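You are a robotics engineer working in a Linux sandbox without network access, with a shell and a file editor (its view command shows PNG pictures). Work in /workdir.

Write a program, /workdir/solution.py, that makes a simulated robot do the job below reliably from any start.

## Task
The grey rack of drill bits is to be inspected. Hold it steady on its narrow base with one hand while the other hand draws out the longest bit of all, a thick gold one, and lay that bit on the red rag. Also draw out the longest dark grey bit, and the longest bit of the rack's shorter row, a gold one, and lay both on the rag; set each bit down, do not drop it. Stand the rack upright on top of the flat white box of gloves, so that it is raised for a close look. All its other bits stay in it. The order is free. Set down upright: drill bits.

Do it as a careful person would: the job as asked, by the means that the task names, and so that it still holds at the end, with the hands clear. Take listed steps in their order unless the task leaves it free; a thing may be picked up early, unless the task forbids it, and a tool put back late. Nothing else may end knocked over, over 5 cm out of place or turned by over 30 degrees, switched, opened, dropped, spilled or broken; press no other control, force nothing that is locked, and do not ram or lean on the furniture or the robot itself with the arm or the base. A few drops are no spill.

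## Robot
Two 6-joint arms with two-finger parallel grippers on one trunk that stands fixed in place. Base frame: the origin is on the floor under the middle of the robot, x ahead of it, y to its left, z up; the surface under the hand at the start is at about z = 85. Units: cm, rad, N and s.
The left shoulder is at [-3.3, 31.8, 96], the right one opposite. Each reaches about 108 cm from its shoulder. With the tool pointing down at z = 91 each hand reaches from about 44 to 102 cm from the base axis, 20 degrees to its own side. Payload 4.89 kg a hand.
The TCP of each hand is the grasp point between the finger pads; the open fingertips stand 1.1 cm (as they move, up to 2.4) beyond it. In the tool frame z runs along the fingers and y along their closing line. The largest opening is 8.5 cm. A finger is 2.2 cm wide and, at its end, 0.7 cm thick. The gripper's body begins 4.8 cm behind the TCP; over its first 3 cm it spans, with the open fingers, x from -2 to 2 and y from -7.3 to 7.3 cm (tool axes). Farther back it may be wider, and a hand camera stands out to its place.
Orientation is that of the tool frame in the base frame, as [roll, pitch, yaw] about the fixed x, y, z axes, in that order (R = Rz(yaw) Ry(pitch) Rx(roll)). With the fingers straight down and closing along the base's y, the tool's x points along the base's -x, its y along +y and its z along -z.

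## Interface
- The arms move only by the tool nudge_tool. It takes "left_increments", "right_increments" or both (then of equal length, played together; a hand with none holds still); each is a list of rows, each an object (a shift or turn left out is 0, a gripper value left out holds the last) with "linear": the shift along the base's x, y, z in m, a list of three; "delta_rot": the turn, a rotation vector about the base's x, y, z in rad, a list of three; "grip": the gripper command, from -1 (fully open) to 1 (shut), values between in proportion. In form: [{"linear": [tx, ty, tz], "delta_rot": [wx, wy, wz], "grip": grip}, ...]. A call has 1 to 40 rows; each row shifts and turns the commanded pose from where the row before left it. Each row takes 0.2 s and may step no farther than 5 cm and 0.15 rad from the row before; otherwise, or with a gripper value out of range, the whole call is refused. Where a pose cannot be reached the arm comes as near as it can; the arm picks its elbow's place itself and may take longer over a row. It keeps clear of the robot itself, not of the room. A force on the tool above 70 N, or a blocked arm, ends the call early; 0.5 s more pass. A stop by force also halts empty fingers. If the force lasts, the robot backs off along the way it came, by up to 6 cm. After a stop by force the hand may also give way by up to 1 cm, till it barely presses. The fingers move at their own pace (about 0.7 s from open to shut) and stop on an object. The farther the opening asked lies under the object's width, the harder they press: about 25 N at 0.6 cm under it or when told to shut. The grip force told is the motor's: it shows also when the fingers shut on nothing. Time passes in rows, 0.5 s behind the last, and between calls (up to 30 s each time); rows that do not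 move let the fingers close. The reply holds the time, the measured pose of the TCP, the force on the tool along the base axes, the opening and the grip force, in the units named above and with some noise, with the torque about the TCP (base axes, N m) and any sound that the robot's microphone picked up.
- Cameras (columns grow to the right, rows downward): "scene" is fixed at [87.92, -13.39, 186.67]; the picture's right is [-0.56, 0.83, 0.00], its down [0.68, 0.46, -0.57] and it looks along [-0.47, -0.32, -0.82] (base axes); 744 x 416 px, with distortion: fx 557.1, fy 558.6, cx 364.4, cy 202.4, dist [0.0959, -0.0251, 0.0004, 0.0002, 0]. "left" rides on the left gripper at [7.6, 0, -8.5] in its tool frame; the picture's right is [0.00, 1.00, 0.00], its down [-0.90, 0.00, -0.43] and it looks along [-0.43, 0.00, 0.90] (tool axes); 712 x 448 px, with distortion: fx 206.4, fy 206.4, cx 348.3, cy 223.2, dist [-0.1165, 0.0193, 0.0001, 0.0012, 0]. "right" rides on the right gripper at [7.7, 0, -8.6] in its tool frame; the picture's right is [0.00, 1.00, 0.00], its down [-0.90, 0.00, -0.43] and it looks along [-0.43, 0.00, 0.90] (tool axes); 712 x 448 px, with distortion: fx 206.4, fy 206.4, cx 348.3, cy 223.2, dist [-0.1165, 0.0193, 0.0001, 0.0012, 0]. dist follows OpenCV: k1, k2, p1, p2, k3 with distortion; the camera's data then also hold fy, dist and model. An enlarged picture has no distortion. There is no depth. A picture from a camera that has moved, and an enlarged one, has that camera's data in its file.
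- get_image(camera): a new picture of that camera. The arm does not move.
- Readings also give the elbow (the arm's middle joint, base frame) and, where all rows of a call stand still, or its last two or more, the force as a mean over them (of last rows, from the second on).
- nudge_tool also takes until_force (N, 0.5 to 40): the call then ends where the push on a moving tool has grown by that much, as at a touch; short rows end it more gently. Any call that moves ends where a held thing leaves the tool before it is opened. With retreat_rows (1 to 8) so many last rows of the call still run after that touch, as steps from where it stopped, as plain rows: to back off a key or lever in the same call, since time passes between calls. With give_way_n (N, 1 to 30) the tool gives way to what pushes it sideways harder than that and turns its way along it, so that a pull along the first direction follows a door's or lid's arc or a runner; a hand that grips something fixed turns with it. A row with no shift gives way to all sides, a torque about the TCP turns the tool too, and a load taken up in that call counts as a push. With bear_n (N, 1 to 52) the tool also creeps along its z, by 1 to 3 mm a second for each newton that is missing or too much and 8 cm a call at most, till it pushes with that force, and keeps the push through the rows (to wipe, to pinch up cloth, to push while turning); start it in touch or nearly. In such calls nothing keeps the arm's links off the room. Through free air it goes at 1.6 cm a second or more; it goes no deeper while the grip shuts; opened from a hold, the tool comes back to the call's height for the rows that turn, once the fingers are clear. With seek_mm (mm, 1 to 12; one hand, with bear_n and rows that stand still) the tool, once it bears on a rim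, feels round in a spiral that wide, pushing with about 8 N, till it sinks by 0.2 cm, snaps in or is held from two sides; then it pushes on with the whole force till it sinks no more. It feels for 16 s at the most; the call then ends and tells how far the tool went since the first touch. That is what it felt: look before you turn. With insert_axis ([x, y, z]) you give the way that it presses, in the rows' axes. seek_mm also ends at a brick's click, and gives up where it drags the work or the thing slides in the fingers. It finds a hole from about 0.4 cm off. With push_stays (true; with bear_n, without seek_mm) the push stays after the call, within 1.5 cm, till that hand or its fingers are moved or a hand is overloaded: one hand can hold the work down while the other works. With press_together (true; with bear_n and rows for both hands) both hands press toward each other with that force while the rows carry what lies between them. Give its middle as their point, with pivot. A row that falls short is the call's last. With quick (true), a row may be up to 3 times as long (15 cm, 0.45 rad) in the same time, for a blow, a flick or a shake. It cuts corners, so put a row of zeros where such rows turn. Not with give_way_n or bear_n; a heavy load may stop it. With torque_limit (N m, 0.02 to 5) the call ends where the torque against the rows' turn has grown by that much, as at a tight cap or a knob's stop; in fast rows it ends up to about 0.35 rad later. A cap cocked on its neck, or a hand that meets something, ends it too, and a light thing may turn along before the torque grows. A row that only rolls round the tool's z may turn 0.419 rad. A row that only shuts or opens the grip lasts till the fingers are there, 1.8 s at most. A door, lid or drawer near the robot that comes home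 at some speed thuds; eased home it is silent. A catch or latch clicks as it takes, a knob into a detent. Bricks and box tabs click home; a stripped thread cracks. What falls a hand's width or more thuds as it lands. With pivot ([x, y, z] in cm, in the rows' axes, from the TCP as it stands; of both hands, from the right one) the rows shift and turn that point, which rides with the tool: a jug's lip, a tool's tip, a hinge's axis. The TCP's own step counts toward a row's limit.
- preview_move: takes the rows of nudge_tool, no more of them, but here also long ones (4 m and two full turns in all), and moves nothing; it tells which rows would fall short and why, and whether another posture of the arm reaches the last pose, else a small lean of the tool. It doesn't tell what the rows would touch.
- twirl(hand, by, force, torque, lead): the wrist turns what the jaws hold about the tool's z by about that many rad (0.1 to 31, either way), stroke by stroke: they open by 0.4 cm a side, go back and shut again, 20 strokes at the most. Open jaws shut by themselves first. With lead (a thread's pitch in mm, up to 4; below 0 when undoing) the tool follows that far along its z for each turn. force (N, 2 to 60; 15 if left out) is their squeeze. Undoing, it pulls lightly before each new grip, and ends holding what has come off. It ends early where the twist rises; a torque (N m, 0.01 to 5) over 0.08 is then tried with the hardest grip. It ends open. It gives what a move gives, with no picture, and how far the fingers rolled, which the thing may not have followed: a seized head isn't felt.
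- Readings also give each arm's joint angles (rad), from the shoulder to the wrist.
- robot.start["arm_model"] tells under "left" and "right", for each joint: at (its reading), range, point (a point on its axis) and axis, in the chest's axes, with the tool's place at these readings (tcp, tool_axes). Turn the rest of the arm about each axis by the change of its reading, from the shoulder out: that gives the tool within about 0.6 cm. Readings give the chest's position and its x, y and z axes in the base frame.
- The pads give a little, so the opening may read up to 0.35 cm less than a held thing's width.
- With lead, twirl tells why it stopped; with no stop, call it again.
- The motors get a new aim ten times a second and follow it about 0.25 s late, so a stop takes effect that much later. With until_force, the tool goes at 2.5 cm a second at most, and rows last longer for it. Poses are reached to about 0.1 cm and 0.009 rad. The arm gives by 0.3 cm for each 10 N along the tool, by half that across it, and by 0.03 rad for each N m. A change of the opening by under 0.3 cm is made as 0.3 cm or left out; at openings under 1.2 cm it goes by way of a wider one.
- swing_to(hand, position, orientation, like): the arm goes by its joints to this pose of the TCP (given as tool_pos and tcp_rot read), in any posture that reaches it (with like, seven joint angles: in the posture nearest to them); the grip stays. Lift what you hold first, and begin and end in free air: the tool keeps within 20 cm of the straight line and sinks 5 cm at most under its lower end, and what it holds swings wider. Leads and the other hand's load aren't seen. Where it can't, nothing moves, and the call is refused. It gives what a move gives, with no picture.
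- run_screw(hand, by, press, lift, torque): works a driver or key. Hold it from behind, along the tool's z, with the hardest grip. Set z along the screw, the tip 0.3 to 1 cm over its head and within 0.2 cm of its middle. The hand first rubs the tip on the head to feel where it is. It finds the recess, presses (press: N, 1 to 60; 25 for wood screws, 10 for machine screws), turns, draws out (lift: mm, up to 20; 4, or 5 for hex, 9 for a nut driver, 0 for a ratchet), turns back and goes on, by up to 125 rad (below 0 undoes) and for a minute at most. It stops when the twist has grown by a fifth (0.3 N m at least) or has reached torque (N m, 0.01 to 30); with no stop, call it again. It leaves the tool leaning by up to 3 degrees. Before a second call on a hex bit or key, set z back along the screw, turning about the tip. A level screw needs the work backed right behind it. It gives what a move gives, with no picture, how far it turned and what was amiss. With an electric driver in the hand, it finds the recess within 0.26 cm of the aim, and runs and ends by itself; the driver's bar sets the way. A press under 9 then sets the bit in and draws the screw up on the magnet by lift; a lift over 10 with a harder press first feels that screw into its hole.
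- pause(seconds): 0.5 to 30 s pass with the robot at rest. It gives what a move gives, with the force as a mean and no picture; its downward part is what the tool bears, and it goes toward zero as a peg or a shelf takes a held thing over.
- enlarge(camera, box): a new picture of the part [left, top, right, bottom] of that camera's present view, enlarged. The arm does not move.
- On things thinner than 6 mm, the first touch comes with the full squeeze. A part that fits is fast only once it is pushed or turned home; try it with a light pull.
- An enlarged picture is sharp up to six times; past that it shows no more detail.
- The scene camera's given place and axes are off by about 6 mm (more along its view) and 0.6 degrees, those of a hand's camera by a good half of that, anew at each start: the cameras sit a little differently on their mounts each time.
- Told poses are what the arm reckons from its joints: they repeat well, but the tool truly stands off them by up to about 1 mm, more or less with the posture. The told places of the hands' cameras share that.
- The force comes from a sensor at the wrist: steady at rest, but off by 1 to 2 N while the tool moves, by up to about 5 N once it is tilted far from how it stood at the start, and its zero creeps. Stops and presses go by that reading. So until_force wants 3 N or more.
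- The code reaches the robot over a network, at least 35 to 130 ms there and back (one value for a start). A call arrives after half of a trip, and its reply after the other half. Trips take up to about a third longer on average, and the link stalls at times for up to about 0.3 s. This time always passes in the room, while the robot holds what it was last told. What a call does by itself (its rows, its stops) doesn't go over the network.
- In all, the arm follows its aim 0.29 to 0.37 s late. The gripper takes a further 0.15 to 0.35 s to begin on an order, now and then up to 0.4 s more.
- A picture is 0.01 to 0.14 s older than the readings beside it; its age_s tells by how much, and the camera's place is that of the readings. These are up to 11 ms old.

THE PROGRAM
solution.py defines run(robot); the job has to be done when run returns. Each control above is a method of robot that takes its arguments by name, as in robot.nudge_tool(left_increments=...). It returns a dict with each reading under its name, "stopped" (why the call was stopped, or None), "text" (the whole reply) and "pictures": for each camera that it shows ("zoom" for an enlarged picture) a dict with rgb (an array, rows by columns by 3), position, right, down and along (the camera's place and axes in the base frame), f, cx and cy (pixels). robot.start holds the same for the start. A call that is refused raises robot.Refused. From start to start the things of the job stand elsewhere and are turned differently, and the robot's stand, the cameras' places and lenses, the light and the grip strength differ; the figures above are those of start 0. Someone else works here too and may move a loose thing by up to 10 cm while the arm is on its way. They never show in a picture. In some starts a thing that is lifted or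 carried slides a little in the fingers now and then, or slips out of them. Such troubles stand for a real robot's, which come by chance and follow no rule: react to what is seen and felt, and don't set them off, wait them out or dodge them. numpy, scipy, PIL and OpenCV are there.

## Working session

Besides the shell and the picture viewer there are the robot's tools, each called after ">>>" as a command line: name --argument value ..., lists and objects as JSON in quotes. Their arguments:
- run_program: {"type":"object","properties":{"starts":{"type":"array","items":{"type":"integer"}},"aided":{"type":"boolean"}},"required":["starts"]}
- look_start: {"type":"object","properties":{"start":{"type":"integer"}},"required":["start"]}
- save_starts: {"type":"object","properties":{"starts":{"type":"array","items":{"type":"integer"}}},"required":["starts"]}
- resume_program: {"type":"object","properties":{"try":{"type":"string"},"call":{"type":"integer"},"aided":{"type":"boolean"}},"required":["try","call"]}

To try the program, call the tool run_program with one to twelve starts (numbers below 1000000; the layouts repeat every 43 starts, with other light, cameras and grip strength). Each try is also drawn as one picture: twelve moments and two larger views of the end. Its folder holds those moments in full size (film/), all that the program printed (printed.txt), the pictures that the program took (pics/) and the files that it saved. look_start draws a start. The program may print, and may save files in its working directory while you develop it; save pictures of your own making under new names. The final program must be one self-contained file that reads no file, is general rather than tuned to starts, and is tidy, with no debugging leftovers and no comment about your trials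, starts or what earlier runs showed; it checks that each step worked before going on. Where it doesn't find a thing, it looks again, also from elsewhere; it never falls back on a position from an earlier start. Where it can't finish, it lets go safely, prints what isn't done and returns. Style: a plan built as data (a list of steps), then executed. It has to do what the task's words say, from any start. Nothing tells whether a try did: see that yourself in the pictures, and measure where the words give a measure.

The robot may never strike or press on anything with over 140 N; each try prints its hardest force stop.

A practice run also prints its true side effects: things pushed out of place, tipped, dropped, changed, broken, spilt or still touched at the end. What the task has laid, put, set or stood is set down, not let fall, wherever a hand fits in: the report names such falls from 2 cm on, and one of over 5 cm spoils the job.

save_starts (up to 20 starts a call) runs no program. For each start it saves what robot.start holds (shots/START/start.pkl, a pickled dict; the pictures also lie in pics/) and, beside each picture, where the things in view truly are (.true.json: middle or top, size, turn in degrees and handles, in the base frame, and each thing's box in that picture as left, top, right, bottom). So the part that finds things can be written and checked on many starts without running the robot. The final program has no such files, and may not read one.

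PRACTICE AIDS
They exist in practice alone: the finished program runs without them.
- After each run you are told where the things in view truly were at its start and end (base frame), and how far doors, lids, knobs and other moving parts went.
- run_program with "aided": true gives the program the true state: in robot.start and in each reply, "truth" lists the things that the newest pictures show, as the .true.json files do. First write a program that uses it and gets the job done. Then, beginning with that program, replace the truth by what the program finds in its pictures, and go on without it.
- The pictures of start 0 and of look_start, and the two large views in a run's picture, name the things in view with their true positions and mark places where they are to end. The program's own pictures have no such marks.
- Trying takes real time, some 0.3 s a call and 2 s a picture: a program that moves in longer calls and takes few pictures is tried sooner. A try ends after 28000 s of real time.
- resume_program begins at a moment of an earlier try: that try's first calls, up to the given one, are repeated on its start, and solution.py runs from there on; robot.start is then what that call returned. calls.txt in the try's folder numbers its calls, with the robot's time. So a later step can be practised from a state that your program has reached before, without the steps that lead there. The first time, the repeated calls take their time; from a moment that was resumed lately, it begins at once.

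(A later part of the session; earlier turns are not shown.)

View /tmp/a.png

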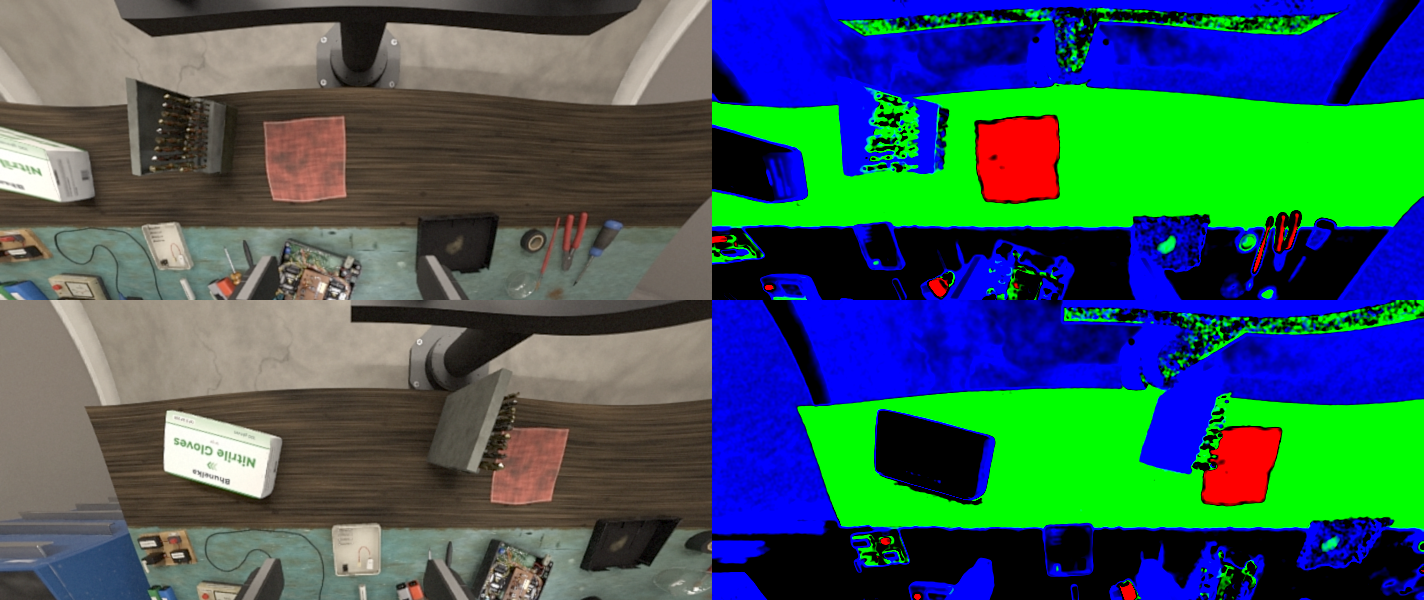

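```bash
cd /workdir && md5sum solution.py && ls dev && grep -n "def find_strip" -A60 dev/p2_see.py
```

```text
5ff424516c75926071d4e67f49958ca6  solution.py
_a.py
_b.py
_c.py
_d.py
_e.py
_f.py
_g.py
_h.py
_x.py
base.py
build.sh
common.py
dev_tail.py
e1.py
e2.py
e3.py
e4.py
g.py
keep
kin.py
mk_fault.py
old_p2.py
out
p1_head.py
p2_see.py
p3_motion.py
p4_job.py
p4_old.py
r
t_cal.py
t_conf.py
t_fake.py
t_first.py
t_low.py
t_ly2.py
t_ly3.py
t_lying.py
t_plan.py
t_rag.py
t_rag2.py
t_rag3.py
t_replay.py
t_search.py
t_see.py
t_seq.py
t_slip.py
t_survey.py
tri.py
v1.py
v2.py
v3.py
x_drop.py
x_prev.py
253:def find_strip(shots):
254-    """The bare wooden part of the bench, as an area; None if the pictures don't show it."""
255-    ground = grid(SEARCH_AREA, 0.5, BENCH)
256-    wood = np.max([lookup(shot.colours()["wood"] * shot.free, shot.pixels(ground)) for shot in shots], 0) > 0.5
257-    rows = np.flatnonzero(wood.mean(1) > 0.5 * wood.mean(1).max())
258-    if len(rows) < 30:
259-        return None
260-    columns = np.flatnonzero(wood[rows].mean(0) > 0.4)
261-    return ground[rows[0], 0, 0], ground[rows[-1], 0, 0], ground[0, columns[0], 1], ground[0, columns[-1], 1]
262-
263-
264-def search(shots, model, area, z=BENCH):
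265-    """Finds a thing anywhere in the area: roughly by colour, then by its edges. Returns it and its best picture's score."""
266-    own = [shot.colours()[model.colour] for shot in shots]
267-    feet = grid(area, 1.5, z).reshape(-1, 1, 3)
268-    rough = np.max([colour_share(shots, own, feet + model.skin @ turn_z(yaw).T) for yaw in range(0, model.period, 15)], 0)
269-    best, scores = None, np.zeros(1)
270-    for _ in range(3):
271-        if rough.max() < max(0.35, scores.mean()):
272-            break
273-        centre = feet[np.argmax(rough), 0]
274-        rough = rough * (np.abs(feet[:, 0] - centre).max(1) > 4.6)
275-        near = centre + grid((-3.5, 3.5, -3.5, 3.5), 0.7, 0).reshape(-1, 1, 3)
276-        fields = [shot.edge_field(0.38 * shot.picture["f"] / np.linalg.norm(centre - shot.origin)) for shot in shots]
277-        guesses = []
278-        for yaw in range(0, model.period, 5):
279-            guess, turn, edges = Thing(*centre, yaw, model.size), turn_z(yaw).T, 0.0
280-            for shot, field in zip(shots, fields):
281-                keep = np.flatnonzero(model.shape.visible(guess.local(shot.origin)))[::2]
282-                pixels, along = shot.directions(near + model.shape.points[keep] @ turn, model.shape.tangents[keep] @ turn)
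283-                doubled = np.stack([along[..., 0] ** 2 - along[..., 1] ** 2, 2 * along[..., 0] * along[..., 1]], -1)
284-                edges = edges + (lookup(field, pixels) * doubled).sum(-1).mean(-1)
285-            likeness = edges * colour_share(shots, own, near + model.skin @ turn)
286-            guesses.append((likeness.max(), Thing(*near[np.argmax(likeness), 0], yaw, model.size)))
287-        for _, guess in sorted(guesses, key=lambda pair: -pair[0])[:4]:
288-            fit = adjust(shots, model, guess)
289-            shares = [colour_share([shot], [image], fit.thing.world(model.skin)) for shot, image in zip(shots, own)]
290-            if (fit.support * shares).sum() > scores.sum():
291-                best, scores = fit.thing, fit.support * shares
292-    return best, scores.max()
293-
294-
295-def find_lying(shot, bit, area, others):
296-    """Finds a lying bit, apart from the others, as a bar less red or less blue than its ground. Returns it and a score."""
297-    ground = grid(area, 0.2, BENCH + 0.5)
298-    tone, seen = lookup(shot.tone, shot.pixels(ground)), shot.sees(ground)
299-    tone[..., 1] = np.minimum(tone[..., 1], np.median(tone[seen, 1]) if seen.any() else 0.0)
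300-    tone = np.clip(128 + 150 * tone, 0, 255).astype(np.uint8)
301-    valley = (cv2.medianBlur(tone, 17).astype(np.float32) - tone)[..., :2].max(-1) / 150
302-    marks = ramp(valley, 0.02, 0.1) * seen
303-    for other in others:
304-        marks *= other.distance(ground) > 0.8
305-    size, offsets = (bit.top - bit.foot, bit.thick, bit.thick), grid((-8, 8, -8, 8), 0.2, 0.0)
306-    best = None, 0.0
307-    for yaw in range(0, 180, 2):
308-        along, across, _ = np.abs(offsets @ turn_z(yaw)).transpose(2, 0, 1)
309-        outside = np.maximum(along - size[0] / 2, across - size[1] / 2)
310-        bar, ring = ramp(outside, 0.2, -0.1), ramp(np.abs(outside - 0.8), 0.5, 0.2)
311-        scores = cv2.filter2D(marks, -1, bar / bar.sum() - ring / ring.sum(), borderType=cv2.BORDER_CONSTANT)
312-        if scores.max() > best[1]:
313-            best = Thing(*ground.reshape(-1, 3)[np.argmax(scores), :2], BENCH, yaw, size), scores.max()
```

```bash
cd /workdir && cat dev/_h.py; ls; ls -d */ | head -50
```

```text
from t_replay import *
import cv2
d='/workdir/runs/025_start1325/pics/'
fs=[f for f in sorted(glob.glob(d+'*.png')) if not os.path.basename(f).startswith('000')][:6]; print([os.path.basename(f) for f in fs])
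P=lambda t:t and np.array([t.x,t.y,t.yaw])
T=Thing(42.6,-33.5,85,166,RACK_SIZE); rows=[]
for k in range(3):
    m=Mounts(); sh=[load(f,8.5,m) for f in fs[2*k:2*k+2]]
    if k==0: st=find_strip(sh); print(st)
    ar=st+np.array([2,-2,2,-2])
    print([(P(t),round(float(s),2)) for t,s in [search(sh,M,ar) for M in (RAG,BOX,RACK)]])
    f=settle(sh,RACK,T); own=[s.colours() for s in sh]
    print('  from truth',P(f.thing),f.support,'grey share',[round(float(colour_share([s],[o['grey']],f.thing.world(RACK.skin))),2) for s,o in zip(sh,own)])
    for s,o in zip(sh,own):
        ground=grid(WORK_AREA,1.0,BENCH).reshape(-1,3); tones=lookup(s.tone,s.pixels(ground[s.sees(ground)]))
        brown=tones[(tones[:,0]-tones[:,1]>0.25)&(tones[:,1]<-0.08)&(tones[:,0]<0.42)]
        print('   wood',np.median(brown,0),len(brown),len(tones),'all',np.median(tones,0),'rack',np.median(lookup(s.tone,s.pixels(T.world(RACK.skin))),0))
        if k==0: rows.append(np.hstack([(255*(s.picture['rgb']/255.)**.7).astype(np.uint8),(255*np.dstack([o['red'],o['wood'],o['grey']])).astype(np.uint8)])[:300])
Image.fromarray(np.vstack(rows)).save('/tmp/a.png')
__pycache__
dev
pics
runs
shots
solution.py
start0
__pycache__/
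dev/
pics/
runs/
shots/
start0/
```

```bash
cd /workdir && cat dev/p1_head.py dev/p2_see.py
```

```text
"""Draw three bits from the drill rack, lay them on the rag, stand the rack on the glove box.

Lengths are in cm and angles in degrees. A tool pose is [x, y, z, azimuth, dip]: the jaws
close on a level line, and the fingers point toward the azimuth, dip below level. Past a dip
of 90 they point back the other way, with the hand's camera underneath.
"""
from collections import namedtuple
from dataclasses import dataclass, replace
from itertools import product

import cv2
import numpy as np
from scipy.optimize import least_squares
from scipy.spatial.transform import Rotation

BENCH = 85.0
HOLDER, DRAWER = "right", "left"
WORK_AREA = (36.0, 60.0, -95.0, 30.0)
SEARCH_AREA = (15.0, 85.0, -125.0, 25.0)
WOOD_TONE = np.array([0.2, -0.31, 3.76])

# The rack's frame: origin under its middle, x along the rows from the long bits to the
# short ones, y from the short row toward the lid.
RACK_SIZE = (13.6, 8.2, 17.6)
LID_GRIP, LID_THICK = np.array([-0.4, 3.35, 15.8]), 1.5
RACK_WEIGHT = 9.5
BOX_SIZE = (21.5, 12.2, 6.6)
RAG_SIZE = (17.0, 17.0, 0.2)

Bit = namedtuple("Bit", "name x y foot top thick grip_z dip")
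BITS = (Bit("longest bit", -5.04, -0.49, 3.8, 17.6, 1.0, 15.9, 168.0),
        Bit("longest dark grey bit", -3.6, -0.49, 3.8, 17.2, 0.95, 15.7, 168.0),
        Bit("longest bit of the short row", -5.2, -2.7, 3.1, 14.1, 0.68, 12.4, 160.0))
LANES = (0.0, -3.2, 3.2, -1.6, 1.6, -4.4, 4.4)
PULL = 6.8
OVERREACH = 0.62
STAND_OFF = 6.5
HOVER = 3.5
CARRY_HEIGHT = 1.6

ARMS_APART = 1.5
FULL_OPENING = 8.5
CAMERA_PLACE = np.array([7.65, 0.0, -8.55])
CAMERA_TILT = 25.6


class Trouble(Exception):
    """A step did not work out."""


# ---------------------------------------------------------------- geometry

def wrap(angle, period=360.0):
    return (angle + period / 2) % period - period / 2


def heading(angle):
    return np.array([np.cos(np.radians(angle)), np.sin(np.radians(angle)), 0.0])


def turn_z(angle):
    return np.column_stack([heading(angle), heading(angle + 90), [0.0, 0.0, 1.0]])


def tool_axes(pose):
    """The tool's x, y, z as columns, for one pose or an array of them."""
    azimuth, dip = np.radians(pose[..., 3]), np.radians(pose[..., 4])
    ca, sa, cd, sd = np.cos(azimuth), np.sin(azimuth), np.cos(dip), np.sin(dip)
    x = np.stack([ca * sd, sa * sd, cd], -1)
    z = np.stack([ca * cd, sa * cd, -sd], -1)
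    return np.stack([x, np.cross(z, x), z], -1)


def shifted(pose, shift):
    return np.r_[pose[:3] + shift, pose[3:]]


def raised(pose, by):
    return shifted(pose, [0.0, 0.0, by])


def backed(pose, by):
    return shifted(pose, -by * tool_axes(pose)[:, 2])


def fingertip(opening):
    """How far the fingertips stand beyond the TCP at this opening."""
    return np.sqrt(5.75 ** 2 - (opening / 2 - 0.57) ** 2) - 3.33


def sample(waypoints, step=1.5, turn=5.0):
    """Poses along straight lines through the waypoints."""
    poses = [np.array(waypoints[:1])]
    for a, b in zip(waypoints, waypoints[1:]):
        count = int(max(np.linalg.norm(b[:3] - a[:3]) / step, np.abs(b[3:] - a[3:]).max() / turn)) + 1
        poses.append(np.linspace(a, b, count + 1)[1:])
    return np.vstack(poses)


@dataclass(frozen=True)
class Thing:
    """An upright block: the middle of its foot, its turn and its size."""
    x: float
    y: float
    z: float
    yaw: float
    size: tuple

    @property
    def foot(self):
        return np.array([self.x, self.y, self.z])

    def world(self, points):
        return np.asarray(points, float) @ turn_z(self.yaw).T + self.foot

    def local(self, points):
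        return (np.asarray(points, float) - self.foot) @ turn_z(self.yaw)

    def distance(self, points):
        half = np.array(self.size) / 2
        beyond = np.abs(self.local(points) - [0, 0, half[2]]) - half
        return np.linalg.norm(np.maximum(beyond, 0), axis=-1) + np.minimum(beyond.max(-1), 0)

    def outline(self, margin=0.0, count=8):
        """Points round the foot."""
        a, b = self.size[0] / 2 + margin, self.size[1] / 2 + margin
        corners = np.array([[a, b, 0], [-a, b, 0], [-a, -b, 0], [a, -b, 0]])
        sides = np.linspace(corners, np.roll(corners, -1, 0), count, endpoint=False)
        return self.world(sides.reshape(-1, 3))

    def corners(self):
        return np.vstack([self.outline(count=3), self.outline(count=3) + [0, 0, self.size[2]]])

    def gap(self, other):
        """The level distance between two things."""
        return replace(other, z=self.z - other.size[2] / 2).distance(self.outline()).min()

    def underlies(self, other, overhang=0.0):
        """Whether the other's foot is all over this thing."""
        return (np.abs(self.local(other.outline())[:, :2]) < np.array(self.size[:2]) / 2 + overhang).all()


# ---------------------------------------------------------------- the arms

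# Parts of the list of spheres that covers an arm.
UPPER_ARM, FOREARM, WRIST_ON, HAND = slice(0, 8), slice(8, 22), slice(19, None), slice(22, None)


def hand_spheres(opening):
    """Spheres (x, y, z, radius) in the tool frame that cover the gripper and the wrist."""
    tip, side = fingertip(opening), opening / 2
    spheres = [(0, 0, -6.6, 2.0), (-4.0, 0, -9.9, 2.2), (8.0, 0, -9.6, 2.0), (5.0, 0, -11.3, 1.0)]
    spheres += [(0, 0, z, 3.9) for z in (-12.5, -15.0, -17.5, -20.0, -23.0, -26.0)]
    for s in (-1, 1):
        spheres += [(x, s * (side + 0.6), tip - back, 0.7) for x in (-0.45, 0.45) for back in (0.6, 1.8, 3.0)]
        spheres += [(0, s * (side + 1.6), tip - 5.0, 1.5), (0, s * (side / 2 + 3.7), tip - 7.2, 1.7),
                    (0, s * 5.6, tip - 9.2, 1.5), (0, s * 2.4, -8.0, 2.0)]
    return np.array(spheres)


class Arm:
    """The posture of one arm, elbow up and wrist unflipped, for given tool poses."""

    def __init__(self, start, hand):
        model = start["arm_model"][hand]
        joints = [0, 1, 3, 4, 5, 6]
        point, axis = np.array(model["point"])[joints], np.array(model["axis"])[joints]
        self.limits = np.array(model["range"])[joints]
        self.mirror = np.array([1.0, 1.0 if hand == "right" else -1.0, 1.0])
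        self.base = (point[0] + start["chest position"]) * self.mirror
        across = axis[1] * self.mirror[1]
        self.offsets = (point[1:5] - point[0]) @ across
        self.upper, self.fore = np.linalg.norm(np.cross(np.diff(point[1:4], axis=0), across), axis=1)
        self.link = abs((point[5] - point[4]) @ axis[4])
        self.tool = abs((np.array(model["tcp"]) - point[4]) @ axis[5])

    def solve(self, poses):
        """Each pose's distance from the joints' limits (rad; negative if out of reach), and the links' spheres."""
        axes = tool_axes(poses)
        x, z = axes[..., 0] * self.mirror, axes[..., 2] * self.mirror
        up = np.array([0.0, 0.0, 1.0])
        wrist = poses[:, :3] * self.mirror - self.tool * z - self.base
        radius = np.hypot(wrist[:, 0], wrist[:, 1])
        pan = np.arctan2(wrist[:, 1], wrist[:, 0]) - np.arcsin(np.minimum(self.offsets[3] / radius, 1))
        out = np.stack([np.cos(pan), np.sin(pan), 0 * pan], -1)
        across = np.cross(up, out)
        link = np.cross(z, across)
        link /= np.linalg.norm(link, axis=1, keepdims=True)
        bend = wrist - self.link * link
        ahead, above = (bend * out).sum(1), bend[:, 2]
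        cosine = (ahead ** 2 + above ** 2 - self.upper ** 2 - self.fore ** 2) / (2 * self.upper * self.fore)
        elbow = np.arccos(np.clip(cosine, -1, 1))
        lift = np.arctan2(ahead, above) - np.arctan2(self.fore * np.sin(elbow), self.upper + self.fore * np.cos(elbow))
        pitch = lift + elbow + np.arctan2(link[:, 2], (link * out).sum(1))
        side = np.arccos((z * across).sum(1))
        roll = np.arctan2((np.cross(x, link) * z).sum(1), -(link * x).sum(1))
        level_roll = pan + np.radians(180 - poses[:, 3]) * self.mirror[1]
        roll = level_roll + wrap(roll - level_roll, 2 * np.pi)
        angles = np.stack([pan, lift, elbow, pitch, side, roll], -1)
        slack = np.minimum(angles - self.limits[:, 0], self.limits[:, 1] - angles).min(1)
        slack = np.minimum.reduce([slack, np.sin(side) - 0.3, elbow - 0.3, (radius - self.offsets[3] - 6) / 20])

        joint = self.upper * (np.sin(lift)[:, None] * out + np.cos(lift)[:, None] * up)
        shoulder, inner = self.offsets[0] * across, self.offsets[1] * across
        end = bend + (self.offsets[2] - self.offsets[3]) * across
        parts = [(0 * joint - 10 * up, 0 * joint, 2, 7.5), (shoulder, joint + shoulder, 6, 6.5),
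                 (joint + inner, end, 8, 5.0), (end, bend, 3, 4.8), (bend - 2 * link, wrist, 3, 4.3)]
        centres = np.concatenate([np.linspace(a, b, count, axis=1) for a, b, count, _ in parts], 1)
        radii = np.concatenate([[size] * count for _, _, count, size in parts])
        return slack, (centres + self.base) * self.mirror, radii

    def body(self, poses, opening, load=None):
        """Slack, sphere centres and radii of the arm, the hand and what it holds."""
        slack, centres, radii = self.solve(poses)
        hand = hand_spheres(opening) if load is None else np.vstack([hand_spheres(opening), load])
        placed = poses[:, None, :3] + np.einsum("nij,kj->nki", tool_axes(poses), hand[:, :3])
        return slack, np.concatenate([centres, placed], 1), np.r_[radii, hand[:, 3]]

    def clearance(self, poses, opening, things=(), other=None, load=None):
        """The least room along the poses: to the joints' limits, the bench, its own shoulder, each thing, the other arm."""
        slack, centres, radii = self.body(poses, opening, load)
        heights = centres[..., 2] - BENCH - radii
        hand = heights[:, HAND].min()
        gaps = [15 * (slack.min() - 0.08), heights[:, FOREARM].min() - 1.2, hand if hand < -0.8 else 99.0,
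                99.0 if load is None else heights[:, -len(load):].min(),
                sphere_gap(centres[:, WRIST_ON], radii[WRIST_ON], centres[:, UPPER_ARM], radii[UPPER_ARM])]
        gaps += [(thing.distance(centres) - radii).min() for thing in things]
        return np.array(gaps + [sphere_gap(centres, radii, *other) - ARMS_APART if other else 99.0])


def sphere_gap(centres, radii, others, other_radii):
    apart = np.linalg.norm(centres[:, :, None] - others[:, None], axis=-1)
    return (apart - radii[:, None] - other_radii).min()


# ---------------------------------------------------------------- where the hands go

def lid_pose(rack, azimuth):
    """Pinching the lid from above, in the posture nearest to that azimuth."""
    return np.r_[rack.world(LID_GRIP), azimuth + wrap(rack.yaw - azimuth, 180), 90.0]


def base_pose(rack, y=0.03, z=3.2):
    """Clamping the base at the end with the short bits."""
    return np.r_[rack.world([5.0, y, z]), (rack.yaw + 180) % 360, 33.0]


def base_way(rack):
    """The base is nearly as wide as the jaws: they come in above it, then down with one finger along the lid."""
    above = base_pose(rack, 0.22, 6.8)
    return [backed(above, STAND_OFF), above, base_pose(rack, -0.14, 6.7), base_pose(rack, -0.14), base_pose(rack)]


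def bit_pose(rack, bit):
    """Holding a bit near its point with the fingertips, from the end of its row."""
    pose = np.r_[rack.world([bit.x, bit.y, bit.grip_z]), (rack.yaw + 186) % 360, bit.dip]
    return backed(pose, fingertip(bit.thick) - OVERREACH)


def lane(rag, bit, turn, aside):
    """A place for the bit on the rag, turned against it and aside from its middle."""
    yaw = rag.yaw + turn
    return Thing(*rag.foot + aside * heading(yaw - 90), yaw, (bit.top - bit.foot, bit.thick, bit.thick))


def level_pose(place, bit):
    """Holding the bit level just over that place, its shank pointing the way that the place is turned."""
    held = place.world([(bit.foot + bit.top) / 2 - bit.grip_z, 0.0, RAG_SIZE[2] + 0.8])
    return backed(np.r_[held, place.yaw, bit.dip - 90], fingertip(bit.thick) - OVERREACH)


def rack_spheres(rack, pose):
    """Spheres in the tool frame that cover the lower half of a rack held at this pose."""
    centres = rack.world(list(product((-5.2, -1.7, 1.7, 5.2), (-2.5, 2.5), (2.0, 5.5, 9.0))))
    return np.c_[(centres - pose[:3]) @ tool_axes(pose), np.full(len(centres), 2.0)]


def bit_spheres(bit):
    """Spheres in the tool frame that cover a held bit."""
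    pose = bit_pose(Thing(0, 0, 0, 0, RACK_SIZE), bit)
    centres = np.linspace([bit.x, bit.y, bit.foot + 0.5], [bit.x, bit.y, bit.top - 0.5], 10)
    return np.c_[(centres - pose[:3]) @ tool_axes(pose), np.full(len(centres), 0.6)]


def view_pose(target, azimuth, slope, distance):
    """The camera looks at the target from that azimuth, slope below level, with the fingers out of the way."""
    pose = np.array([0.0, 0.0, 0.0, azimuth, 180 - slope - (CAMERA_TILT - 20)])
    camera = target + distance * (np.cos(np.radians(slope)) * heading(azimuth) + [0, 0, np.sin(np.radians(slope))])
    return shifted(pose, camera - tool_axes(pose) @ CAMERA_PLACE)


# ---------------------------------------------------------------- seeing

class Mounts:
    """How the two hand cameras truly sit (a shift and a turn each), as learnt from what they have seen."""

    def __init__(self):
        self.values = np.zeros(12)
        self.doubt = np.diag(np.tile([0.35, 0.35, 0.45, 0.006, 0.006, 0.006], 2) ** 2)

    def learn(self, fit):
        self.values = fit.values[3:]
        self.doubt = fit.doubt + np.diag(np.tile([0.03, 0.03, 0.03, 0.001, 0.001, 0.001], 2) ** 2)


class Shot:
    """A picture from a hand's camera, with the hand's pose at the time."""

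    def __init__(self, picture, hand, position, axes, opening, mounts):
        self.picture, self.position, self.axes, self.opening, self.mounts = picture, position, axes, opening, mounts
        self.share = slice(0, 6) if hand == HOLDER else slice(6, 12)
        self.origin = np.array(picture["position"])
        self.frame = np.column_stack([picture["right"], picture["down"], picture["along"]])
        self.rgb = cv2.GaussianBlur(picture["rgb"].astype(np.float32), (0, 0), 0.8)
        red, green, blue = np.log(cv2.GaussianBlur(self.rgb, (0, 0), 0.8) + 2).transpose(2, 0, 1)
        self.tone = np.dstack([red - green, blue - green, green])
        self.free = self.beside_fingers()

    def pixels(self, points, mounts=None):
        mount = (self.mounts.values if mounts is None else mounts)[self.share]
        local = ((points - self.origin) @ self.frame - mount[:3]) @ Rotation.from_rotvec(mount[3:]).as_matrix()
        depth = np.maximum(local[..., 2], 0.3)
        x, y = np.clip(local[..., 0] / depth, -9, 9), np.clip(local[..., 1] / depth, -9, 9)
        k1, k2, p1, p2, k3 = self.picture.get("dist", np.zeros(5))
        r = x * x + y * y
        gain = 1 + r * (k1 + r * (k2 + r * k3))
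        u = x * gain + 2 * p1 * x * y + p2 * (r + 2 * x * x)
        v = y * gain + 2 * p2 * x * y + p1 * (r + 2 * y * y)
        f = self.picture["f"]
        return np.stack([self.picture["cx"] + f * u, self.picture["cy"] + self.picture.get("fy", f) * v], -1)

    def directions(self, points, tangents):
< truncated lines 333-342 >
...pening):
            if centre[2] > -8.5:
                ray = centre - CAMERA_PLACE
                u = np.cross(ray, [0, 1, 0])
                v = np.cross(ray, u)
                ring = np.outer(np.cos(angles), u / np.linalg.norm(u)) + np.outer(np.sin(angles), v / np.linalg.norm(v))
                outline = self.pixels(self.position + (centre + (radius + 0.35) * ring) @ self.axes.T)
                cv2.fillConvexPoly(mask, cv2.convexHull(np.clip(outline, -5000, 5000).astype(np.int32)), 0)
        return cv2.erode(mask, np.ones((7, 7)), borderValue=0).astype(np.float32)

    def sees(self, points):
        return lookup(self.free, self.pixels(points)) > 0.9

    def hide(self, points):
        """Leaves out the part of the picture that a thing with these corners covers."""
        outline = np.clip(self.pixels(points), -5000, 5000).astype(np.int32)
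        cv2.fillConvexPoly(self.free, cv2.convexHull(outline), 0)

    def colours(self):
        """How much each pixel looks like each material, judged against the bench's wood."""
        ground = grid(WORK_AREA, 1.0, BENCH).reshape(-1, 3)
        tones = lookup(self.tone, self.pixels(ground[self.sees(ground)]))
        brown = tones[(tones[:, 0] - tones[:, 1] > 0.25) & (tones[:, 1] < -0.08) & (tones[:, 0] < 0.42)]
        wood = np.median(brown, 0) if len(brown) > 50 else WOOD_TONE
        red, blue, light = (self.tone - wood).transpose(2, 0, 1).astype(np.float32)
        plain = ramp(red, -0.08, -0.15) * ramp(red, -0.38, -0.3)
        return {"wood": ramp(np.hypot(red, blue), 0.2, 0.12) * ramp(light, 0.9, 0.7),
                "grey": plain * ramp(light, 1.5, 1.25),
                "white": plain * ramp(light, 1.1, 1.4),
                "red": ramp(red, 0.18, 0.28) * ramp(light, 0.0, 0.25)}

    def edge_field(self, blur):
        """The edges' directions as doubled angles, strong edges counting alike."""
        image = self.rgb / (self.rgb.mean(-1, keepdims=True) + 25)
        image = np.dstack([2 * (image - image.mean(-1, keepdims=True)), np.log(self.rgb.mean(-1) + 25)])
        dy, dx = np.gradient(image, axis=(0, 1))
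        xx, yy, xy = (dx * dx).sum(-1), (dy * dy).sum(-1), (dx * dy).sum(-1)
        field = np.dstack([yy - xx, -2 * xy]) / (xx + yy + 0.05 ** 2)[..., None]
        return cv2.GaussianBlur(field * self.free[..., None], (0, 0), blur)


def ramp(values, zero, one):
    return np.clip((values - zero) / (one - zero), 0, 1)


def grid(area, step, z):
    """Level points over the area (least x, greatest x, least y, greatest y); rows run along y."""
    x, y = np.meshgrid(np.arange(area[0], area[1] + step / 2, step), np.arange(area[2], area[3] + step / 2, step), indexing="ij")
    return np.dstack([x, y, np.full(x.shape, z)])


def lookup(image, pixels):
    """The image's values at the pixels; zero outside it."""
    flat = pixels.reshape(-1, 2).astype(np.float32)
    padded = np.resize(flat, (len(flat) // 1024 + 1, 1024, 2))
    values = cv2.remap(image, padded, None, cv2.INTER_LINEAR)
    return values.reshape((-1,) + image.shape[2:])[:len(flat)].reshape(pixels.shape[:-1] + image.shape[2:])


class Shape:
    """Points along the edges of a few boxes, each given as (low corner, high corner); screens only hide them."""

    def __init__(self, boxes, screens=(), spacing=0.7):
        self.solids = np.array(list(boxes) + list(screens), float)
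        points, tangents, normals, owners = [], [], [], []
        for index, (low, high) in enumerate(self.solids[:len(boxes)]):
            for axis, sa, sb in product(range(3), (-1, 1), (-1, 1)):
                along, a, b = np.roll(np.eye(3), -axis, 0)
                length = high[axis] - low[axis]
                count = max(int(length / spacing), 1)
                middle = (low + high) / 2 + (sa * a + sb * b) * (high - low) / 2
                for share in (np.arange(count) + 0.5) / count - 0.5:
                    points.append(middle + share * 0.9 * length * along)
                    tangents.append(along)
                    normals.append([sa * a, sb * b])
                    owners.append(index)
        self.points, self.tangents = np.array(points), np.array(tangents)
        self.normals, self.owners = np.array(normals), np.array(owners)

    def visible(self, eye):
        """Which edge points an eye, given in the shape's frame, can see."""
        rays = eye - self.points
        facing = np.einsum("nij,nj->ni", self.normals, rays).max(1) > 0
        bounds = (self.solids[:, :, None] - self.points) / np.where(np.abs(rays) < 1e-6, 1e-6, rays)
        enter, leave = bounds.min(1).max(-1), bounds.max(1).min(-1)
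        hidden = (leave > np.maximum(enter, 0.003)) & (np.arange(len(self.solids))[:, None] != self.owners)
        return facing & ~hidden.any(0)


# The skin is points that show the colour; the waver is how far the true edges may stray from the shape's.
Model = namedtuple("Model", "name size period colour waver skin shape")
RACK = Model("rack", RACK_SIZE, 360, "grey", 0.06,
             [(x, y, z) for x in (-5.8, -2, 2, 5.8) for y, z in ((3.35, 16.5), (3.6, 11), (3.6, 5.5), (3.3, 1), (-2.7, 1), (-2.7, 6))],
             Shape([((-6.72, 2.52, 0.0), (6.72, 4.07, 16.4)), ((-6.6, -3.95, 0.0), (6.6, 3.8, 4.55)),
                    ((-6.28, -3.66, 3.0), (6.28, -1.55, 7.6)), ((-6.28, -1.44, 3.0), (6.28, 0.5, 8.4))],
                   [((-5.6, -1.0, 8.5), (0.9, 0.0, 16.9)), ((0.9, -0.9, 8.5), (5.7, -0.1, 15.5)),
                    ((-5.6, -3.05, 8.0), (0.4, -2.35, 13.6)), ((0.4, -2.95, 8.0), (5.9, -2.45, 12.3))]))
BOX = Model("glove box", BOX_SIZE, 180, "white", 0.06,
            [(x, y, 6.6) for x in (-9.5, -6, -2, 2, 6, 9.5) for y in (-5, -2.5, 2.5, 5)],
            Shape([((-10.7, -6.05, 0.0), (10.7, 6.05, 6.6))], spacing=1.0))
RAG = Model("rag", RAG_SIZE, 90, "red", 0.25,
            [(x, y, 0.2) for x in (-7, -3.5, 0, 3.5, 7) for y in (-7, -3.5, 0, 3.5, 7)],
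            Shape([((-8.35, -8.35, 0.15), (8.35, 8.35, 0.2))], spacing=1.0))


def find_edges(shot, points, tangents, reach, mounts):
    """The picture's edge nearest to each model point, within reach cm: its pixel, its normal and its strength."""
    pixels, along = shot.pixels(points, mounts), shot.directions(points, tangents)[1]
    normals = along[:, ::-1] * [1, -1]
    radius = np.maximum(reach * shot.picture["f"] / np.linalg.norm(points - shot.origin, axis=1), 2.0)
    offsets = np.arange(-np.ceil(radius.max(initial=2)) - 2, np.ceil(radius.max(initial=2)) + 3)
    band = (pixels[:, None, None] + offsets[:, None, None] * normals[:, None, None]
            + np.arange(-3, 4, 1.5)[:, None] * along[:, None, None])
    profile = lookup(shot.rgb, band).mean(2)
    change = profile[:, 2:] - profile[:, :-2]
    tint = change - change.mean(-1, keepdims=True)
    slope = np.sqrt(change.mean(-1) ** 2 + 4 * (tint ** 2).sum(-1))
    inner, places = slope[:, 1:-1], offsets[2:-2]
    peaks = (inner >= slope[:, :-2]) & (inner > slope[:, 2:]) & (np.abs(places) <= radius[:, None] + 0.5)
    best = np.argmax(peaks * np.sqrt(inner) * np.exp(-0.5 * (places / radius[:, None]) ** 2), 1)
    rows = np.arange(len(points))
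    before, peak, after = slope[rows, best], slope[rows, best + 1], slope[rows, best + 2]
    place = places[best] + 0.5 * (before - after) / np.minimum(before - 2 * peak + after, -1e-6)
    contrast = peaks[rows, best] * peak / (profile[rows, best + 2].mean(-1) + 25)
    return pixels + np.clip(place, -99, 99)[:, None] * normals, normals, ramp(contrast, 0.04, 0.14)


def soften(miss):
    """A residual that stops growing for stray edges."""
    return np.sign(miss) * np.sqrt(2 * np.log1p(miss ** 2 / 2))


# A fit's values are the thing's shift along its x and y, its turn, and the cameras' mounts.
Fit = namedtuple("Fit", "thing support values doubt")
LOOSE, SET_DOWN, CLAMPED = (9.0, 9.0, 90.0), (1.0, 0.2, 1.0), (1.0, 0.08, 0.4)
# For each stage of a fit: how far it looks for an edge, and how far off an edge still counts in full.
STAGES = ((0.9, 0.4), (0.6, 0.15), (0.35, 0.06), (0.2, 0.06))


def adjust(shots, model, thing, spread=LOOSE, begins=None):
    """Fits the thing to the pictures' edges, each picture from its own values to begin with.

    The spread is how far the thing may be off along its x and y and in its turn.
    """
    mounts, shape = shots[0].mounts, model.shape
    begins = begins or [np.r_[0.0, 0.0, 0.0, mounts.values]] * len(shots)
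    values = np.mean(begins, 0)
    sureness = np.linalg.inv(np.linalg.cholesky(mounts.doubt))

    def placed(v):
        return Thing(*thing.world([v[0], v[1], 0.0]), thing.yaw + v[2], thing.size)

    def matched(shot, v, reach):
        now = placed(v)
        keep = shape.visible(now.local(shot.origin)) & shot.sees(now.world(shape.points))
        points, tangents = shape.points[keep], shape.tangents[keep] @ turn_z(now.yaw).T
        return shot, points, *find_edges(shot, now.world(points), tangents, reach, v[3:])

    def misses(v, match, leeway=model.waver):
        shot, points, found, normals, _ = match
        offsets = shot.pixels(placed(v).world(points), v[3:]) - found
        scale = shot.picture["f"] / np.linalg.norm(thing.foot - shot.origin)
        return (offsets * normals).sum(1) / max(scale * leeway, 0.8)

    def residuals(v):
        edges = [soften(misses(v, match, leeway)) * match[-1] * 0.3 for match in matches]
        return np.concatenate(edges + [v[:3] / spread, sureness @ (v[3:] - mounts.values)])

    for reach, leeway in np.maximum(STAGES, [2.5 * model.waver, model.waver]):
        matches = [matched(shot, begin, reach) for shot, begin in zip(shots, begins)]
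        fit = least_squares(residuals, values, x_scale=[1, 1, 5] + 2 * [1, 1, 1, 0.03, 0.03, 0.03], max_nfev=8)
        values, begins = fit.x, [fit.x] * len(shots)
    support = [((np.abs(misses(values, match)) < 1.5) * match[-1]).sum() / max(len(match[1]), 25) for match in matches]
    return Fit(placed(values), np.array(support), values, np.linalg.inv(fit.jac.T @ fit.jac)[3:, 3:])


def settle(shots, model, thing, spread=LOOSE):
    """The best of several fits, since a thing's edges run side by side.

    They begin a little apart, and one begins from what each picture shows by itself.
    """
    shifts = np.array([(0, 0), (0, -1), (0, 1), (-1, 0), (1, 0)]) * np.minimum(spread[:2], 0.9)
    begins = [np.r_[shift, 0.0, shots[0].mounts.values] for shift in shifts]

    def best(group, choices):
        return max((adjust(group, model, thing, spread, choice) for choice in choices), key=lambda fit: fit.support.sum())

    singly = [best([shot], [[begin] for begin in begins]).values for shot in shots]
    return best(shots, [singly] + [[begin] * len(shots) for begin in begins])


def colour_share(shots, images, points):
    """The mean of the images over the last axis of points, as far as the pictures show them."""
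    total = seen = 0.0
    for shot, image in zip(shots, images):
        values = lookup(np.dstack([image * shot.free, shot.free]), shot.pixels(points)).mean(-2)
        total, seen = total + values[..., 0], seen + values[..., 1]
    return total / np.maximum(seen, 0.7)


def find_strip(shots):
    """The bare wooden part of the bench, as an area; None if the pictures don't show it."""
    ground = grid(SEARCH_AREA, 0.5, BENCH)
    wood = np.max([lookup(shot.colours()["wood"] * shot.free, shot.pixels(ground)) for shot in shots], 0) > 0.5
    rows = np.flatnonzero(wood.mean(1) > 0.5 * wood.mean(1).max())
    if len(rows) < 30:
        return None
    columns = np.flatnonzero(wood[rows].mean(0) > 0.4)
    return ground[rows[0], 0, 0], ground[rows[-1], 0, 0], ground[0, columns[0], 1], ground[0, columns[-1], 1]


def search(shots, model, area, z=BENCH):
    """Finds a thing anywhere in the area: roughly by colour, then by its edges. Returns it and its best picture's score."""
    own = [shot.colours()[model.colour] for shot in shots]
    feet = grid(area, 1.5, z).reshape(-1, 1, 3)
    rough = np.max([colour_share(shots, own, feet + model.skin @ turn_z(yaw).T) for yaw in range(0, model.period, 15)], 0)
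    best, scores = None, np.zeros(1)
    for _ in range(3):
        if rough.max() < max(0.35, scores.mean()):
            break
        centre = feet[np.argmax(rough), 0]
        rough = rough * (np.abs(feet[:, 0] - centre).max(1) > 4.6)
        near = centre + grid((-3.5, 3.5, -3.5, 3.5), 0.7, 0).reshape(-1, 1, 3)
        fields = [shot.edge_field(0.38 * shot.picture["f"] / np.linalg.norm(centre - shot.origin)) for shot in shots]
        guesses = []
        for yaw in range(0, model.period, 5):
            guess, turn, edges = Thing(*centre, yaw, model.size), turn_z(yaw).T, 0.0
            for shot, field in zip(shots, fields):
                keep = np.flatnonzero(model.shape.visible(guess.local(shot.origin)))[::2]
                pixels, along = shot.directions(near + model.shape.points[keep] @ turn, model.shape.tangents[keep] @ turn)
                doubled = np.stack([along[..., 0] ** 2 - along[..., 1] ** 2, 2 * along[..., 0] * along[..., 1]], -1)
                edges = edges + (lookup(field, pixels) * doubled).sum(-1).mean(-1)
            likeness = edges * colour_share(shots, own, near + model.skin @ turn)
            guesses.append((likeness.max(), Thing(*near[np.argmax(likeness), 0], yaw, model.size)))
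        for _, guess in sorted(guesses, key=lambda pair: -pair[0])[:4]:
            fit = adjust(shots, model, guess)
            shares = [colour_share([shot], [image], fit.thing.world(model.skin)) for shot, image in zip(shots, own)]
            if (fit.support * shares).sum() > scores.sum():
                best, scores = fit.thing, fit.support * shares
    return best, scores.max()


def find_lying(shot, bit, area, others):
    """Finds a lying bit, apart from the others, as a bar less red or less blue than its ground. Returns it and a score."""
    ground = grid(area, 0.2, BENCH + 0.5)
    tone, seen = lookup(shot.tone, shot.pixels(ground)), shot.sees(ground)
    tone[..., 1] = np.minimum(tone[..., 1], np.median(tone[seen, 1]) if seen.any() else 0.0)
    tone = np.clip(128 + 150 * tone, 0, 255).astype(np.uint8)
    valley = (cv2.medianBlur(tone, 17).astype(np.float32) - tone)[..., :2].max(-1) / 150
    marks = ramp(valley, 0.02, 0.1) * seen
    for other in others:
        marks *= other.distance(ground) > 0.8
    size, offsets = (bit.top - bit.foot, bit.thick, bit.thick), grid((-8, 8, -8, 8), 0.2, 0.0)
    best = None, 0.0
    for yaw in range(0, 180, 2):
        along, across, _ = np.abs(offsets @ turn_z(yaw)).transpose(2, 0, 1)
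        outside = np.maximum(along - size[0] / 2, across - size[1] / 2)
        bar, ring = ramp(outside, 0.2, -0.1), ramp(np.abs(outside - 0.8), 0.5, 0.2)
        scores = cv2.filter2D(marks, -1, bar / bar.sum() - ring / ring.sum(), borderType=cv2.BORDER_CONSTANT)
        if scores.max() > best[1]:
            best = Thing(*ground.reshape(-1, 3)[np.argmax(scores), :2], BENCH, yaw, size), scores.max()
    return best
```

```bash
cd /workdir && cat dev/p3_motion.py
```

```text
# ---------------------------------------------------------------- moving

class Rig:
    """The two arms: their latest readings, straight moves, and moves round obstacles."""

    def __init__(self, robot):
        self.robot = robot
        self.reading = robot.start
        self.arms = {hand: Arm(robot.start, hand) for hand in (HOLDER, DRAWER)}
        self.load = {HOLDER: None, DRAWER: None}

    def position(self, hand):
        return np.array(self.reading[hand + "_tool_pos"])

    def axes(self, hand):
        return Rotation.from_euler("xyz", self.reading[hand + "_tcp_rot"]).as_matrix()

    def opening(self, hand):
        return self.reading[hand + "_grip_width"]

    def pose(self, hand):
        axes, angles = self.axes(hand), self.reading[hand + "_joint angles"]
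        rough = 180 + np.degrees(angles[0] - angles[6]) * self.arms[hand].mirror[1]
        azimuth = rough + wrap(np.degrees(np.arctan2(axes[0, 1], -axes[1, 1])) - rough)
        return np.r_[self.position(hand), azimuth, 90 + np.degrees(np.arctan2(-axes[2, 0], -axes[2, 2]))]

    def force(self, hand):
        self.reading = self.robot.pause(seconds=0.6)
        return np.array(self.reading[hand + "_force"])

    def send(self, hand, rows, **options):
        """Plays the rows; returns why they were cut short, if they were."""
        for first in range(0, len(rows), 40):
            self.reading = self.robot.nudge_tool(**{hand + "_increments": rows[first:first + 40]}, **options)
            if self.reading["stopped"]:
                return self.reading["stopped"]
        return None

    def rows_along(self, hand, waypoints, step, turn):
        """Rows along straight lines through the waypoints, each starting and ending gently."""
        poses = self.pose(hand)[None]
        for goal in waypoints:
            change = goal - poses[-1]
            span = max(np.linalg.norm(change[:3]) / step, np.linalg.norm(change[3:]) / turn)
            count = int(np.ceil(span)) + 2 if span > 1 else 1
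            pace = np.minimum(np.minimum(np.arange(1, count + 1), np.arange(count, 0, -1)), 3.0)
            poses = np.vstack([poses, poses[-1] + np.outer(np.cumsum(pace) / pace.sum(), change)])
        axes = np.concatenate([[self.axes(hand)], tool_axes(poses[1:])])
        turns = Rotation.from_matrix(axes[1:] @ axes[:-1].transpose(0, 2, 1)).as_rotvec()
        shifts = np.diff(poses[:, :3], axis=0) / 100
        return [{"linear": shift.tolist(), "delta_rot": twist.tolist()} for shift, twist in zip(shifts, turns)]

    def move(self, hand, goal, step=4.0, turn=7.0):
        stopped = self.send(hand, self.rows_along(hand, [goal], step, turn) + [{"linear": [0, 0, 0]}])
        if stopped:
            raise Trouble(f"the {hand} hand was stopped: {stopped}")
        miss = self.pose(hand) - goal
        if np.linalg.norm(miss[:3]) > 1.0 or np.abs(miss[3:]).max() > 4:
            raise Trouble(f"the {hand} hand fell short of its aim")

    def feel(self, hand, waypoints, force, step=0.4):
        """Goes through the waypoints till something pushes back; returns why it stopped, if it did."""
        return self.send(hand, self.rows_along(hand, waypoints, step, 7.0), until_force=force)

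    def grip(self, hand, opening):
        self.send(hand, [{"grip": float(np.clip(1 - 2 * opening / FULL_OPENING, -1, 1))}])

    def spheres(self, hand, pose=None, opening=None):
        pose = self.pose(hand) if pose is None else pose
        return self.arms[hand].body(pose[None], self.opening(hand) if opening is None else opening)[1:]

    def clearance(self, hand, poses, things):
        other = self.spheres(DRAWER if hand == HOLDER else HOLDER)
        return self.arms[hand].clearance(poses, self.opening(hand), things, other, self.load[hand])

    def route(self, hand, goal, things):
        """The simplest way to the goal that keeps clear of everything, or None."""
        start = self.pose(hand)
        if self.clearance(hand, goal[None], things).min() < 0.2:
            return None
        wanted = np.minimum(self.clearance(hand, np.array([start, goal]), things) - 0.3, 2.0)
        ways = [[start, goal]]
        for height in BENCH + np.array([0.0, 12.0, 20.0, 26.0, 32.0, 38.0]):
            a, b = raised(start, max(height - start[2], 0)), raised(goal, max(height - goal[2], 0))
            vias = ([], [np.r_[a[:3], b[3:]]], [np.r_[b[:3], a[3:]]], [np.r_[b[:3], (a[3:] + b[3:]) / 2]],
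                    [np.r_[a[:4], 90.0], np.r_[b[:4], 90.0]])
            ways += [[start, a, *via, b, goal] for via in vias]
        spare = []
        for way in ways:
            gaps = self.clearance(hand, sample(way), things)
            if (gaps >= wanted).all():
                return way
            spare.append(gaps[gaps < wanted].min())
        return ways[int(np.argmax(spare))] if max(spare) > 0.5 else None

    def travel(self, hand, goal, things, step=4.0, turn=7.0):
        way = self.route(hand, goal, things)
        if way is None:
            raise Trouble(f"no clear way for the {hand} hand")
        for previous, waypoint in zip(way, way[1:]):
            if np.abs(waypoint - previous).max() > 0.02:
                self.move(hand, waypoint, step, turn)
```

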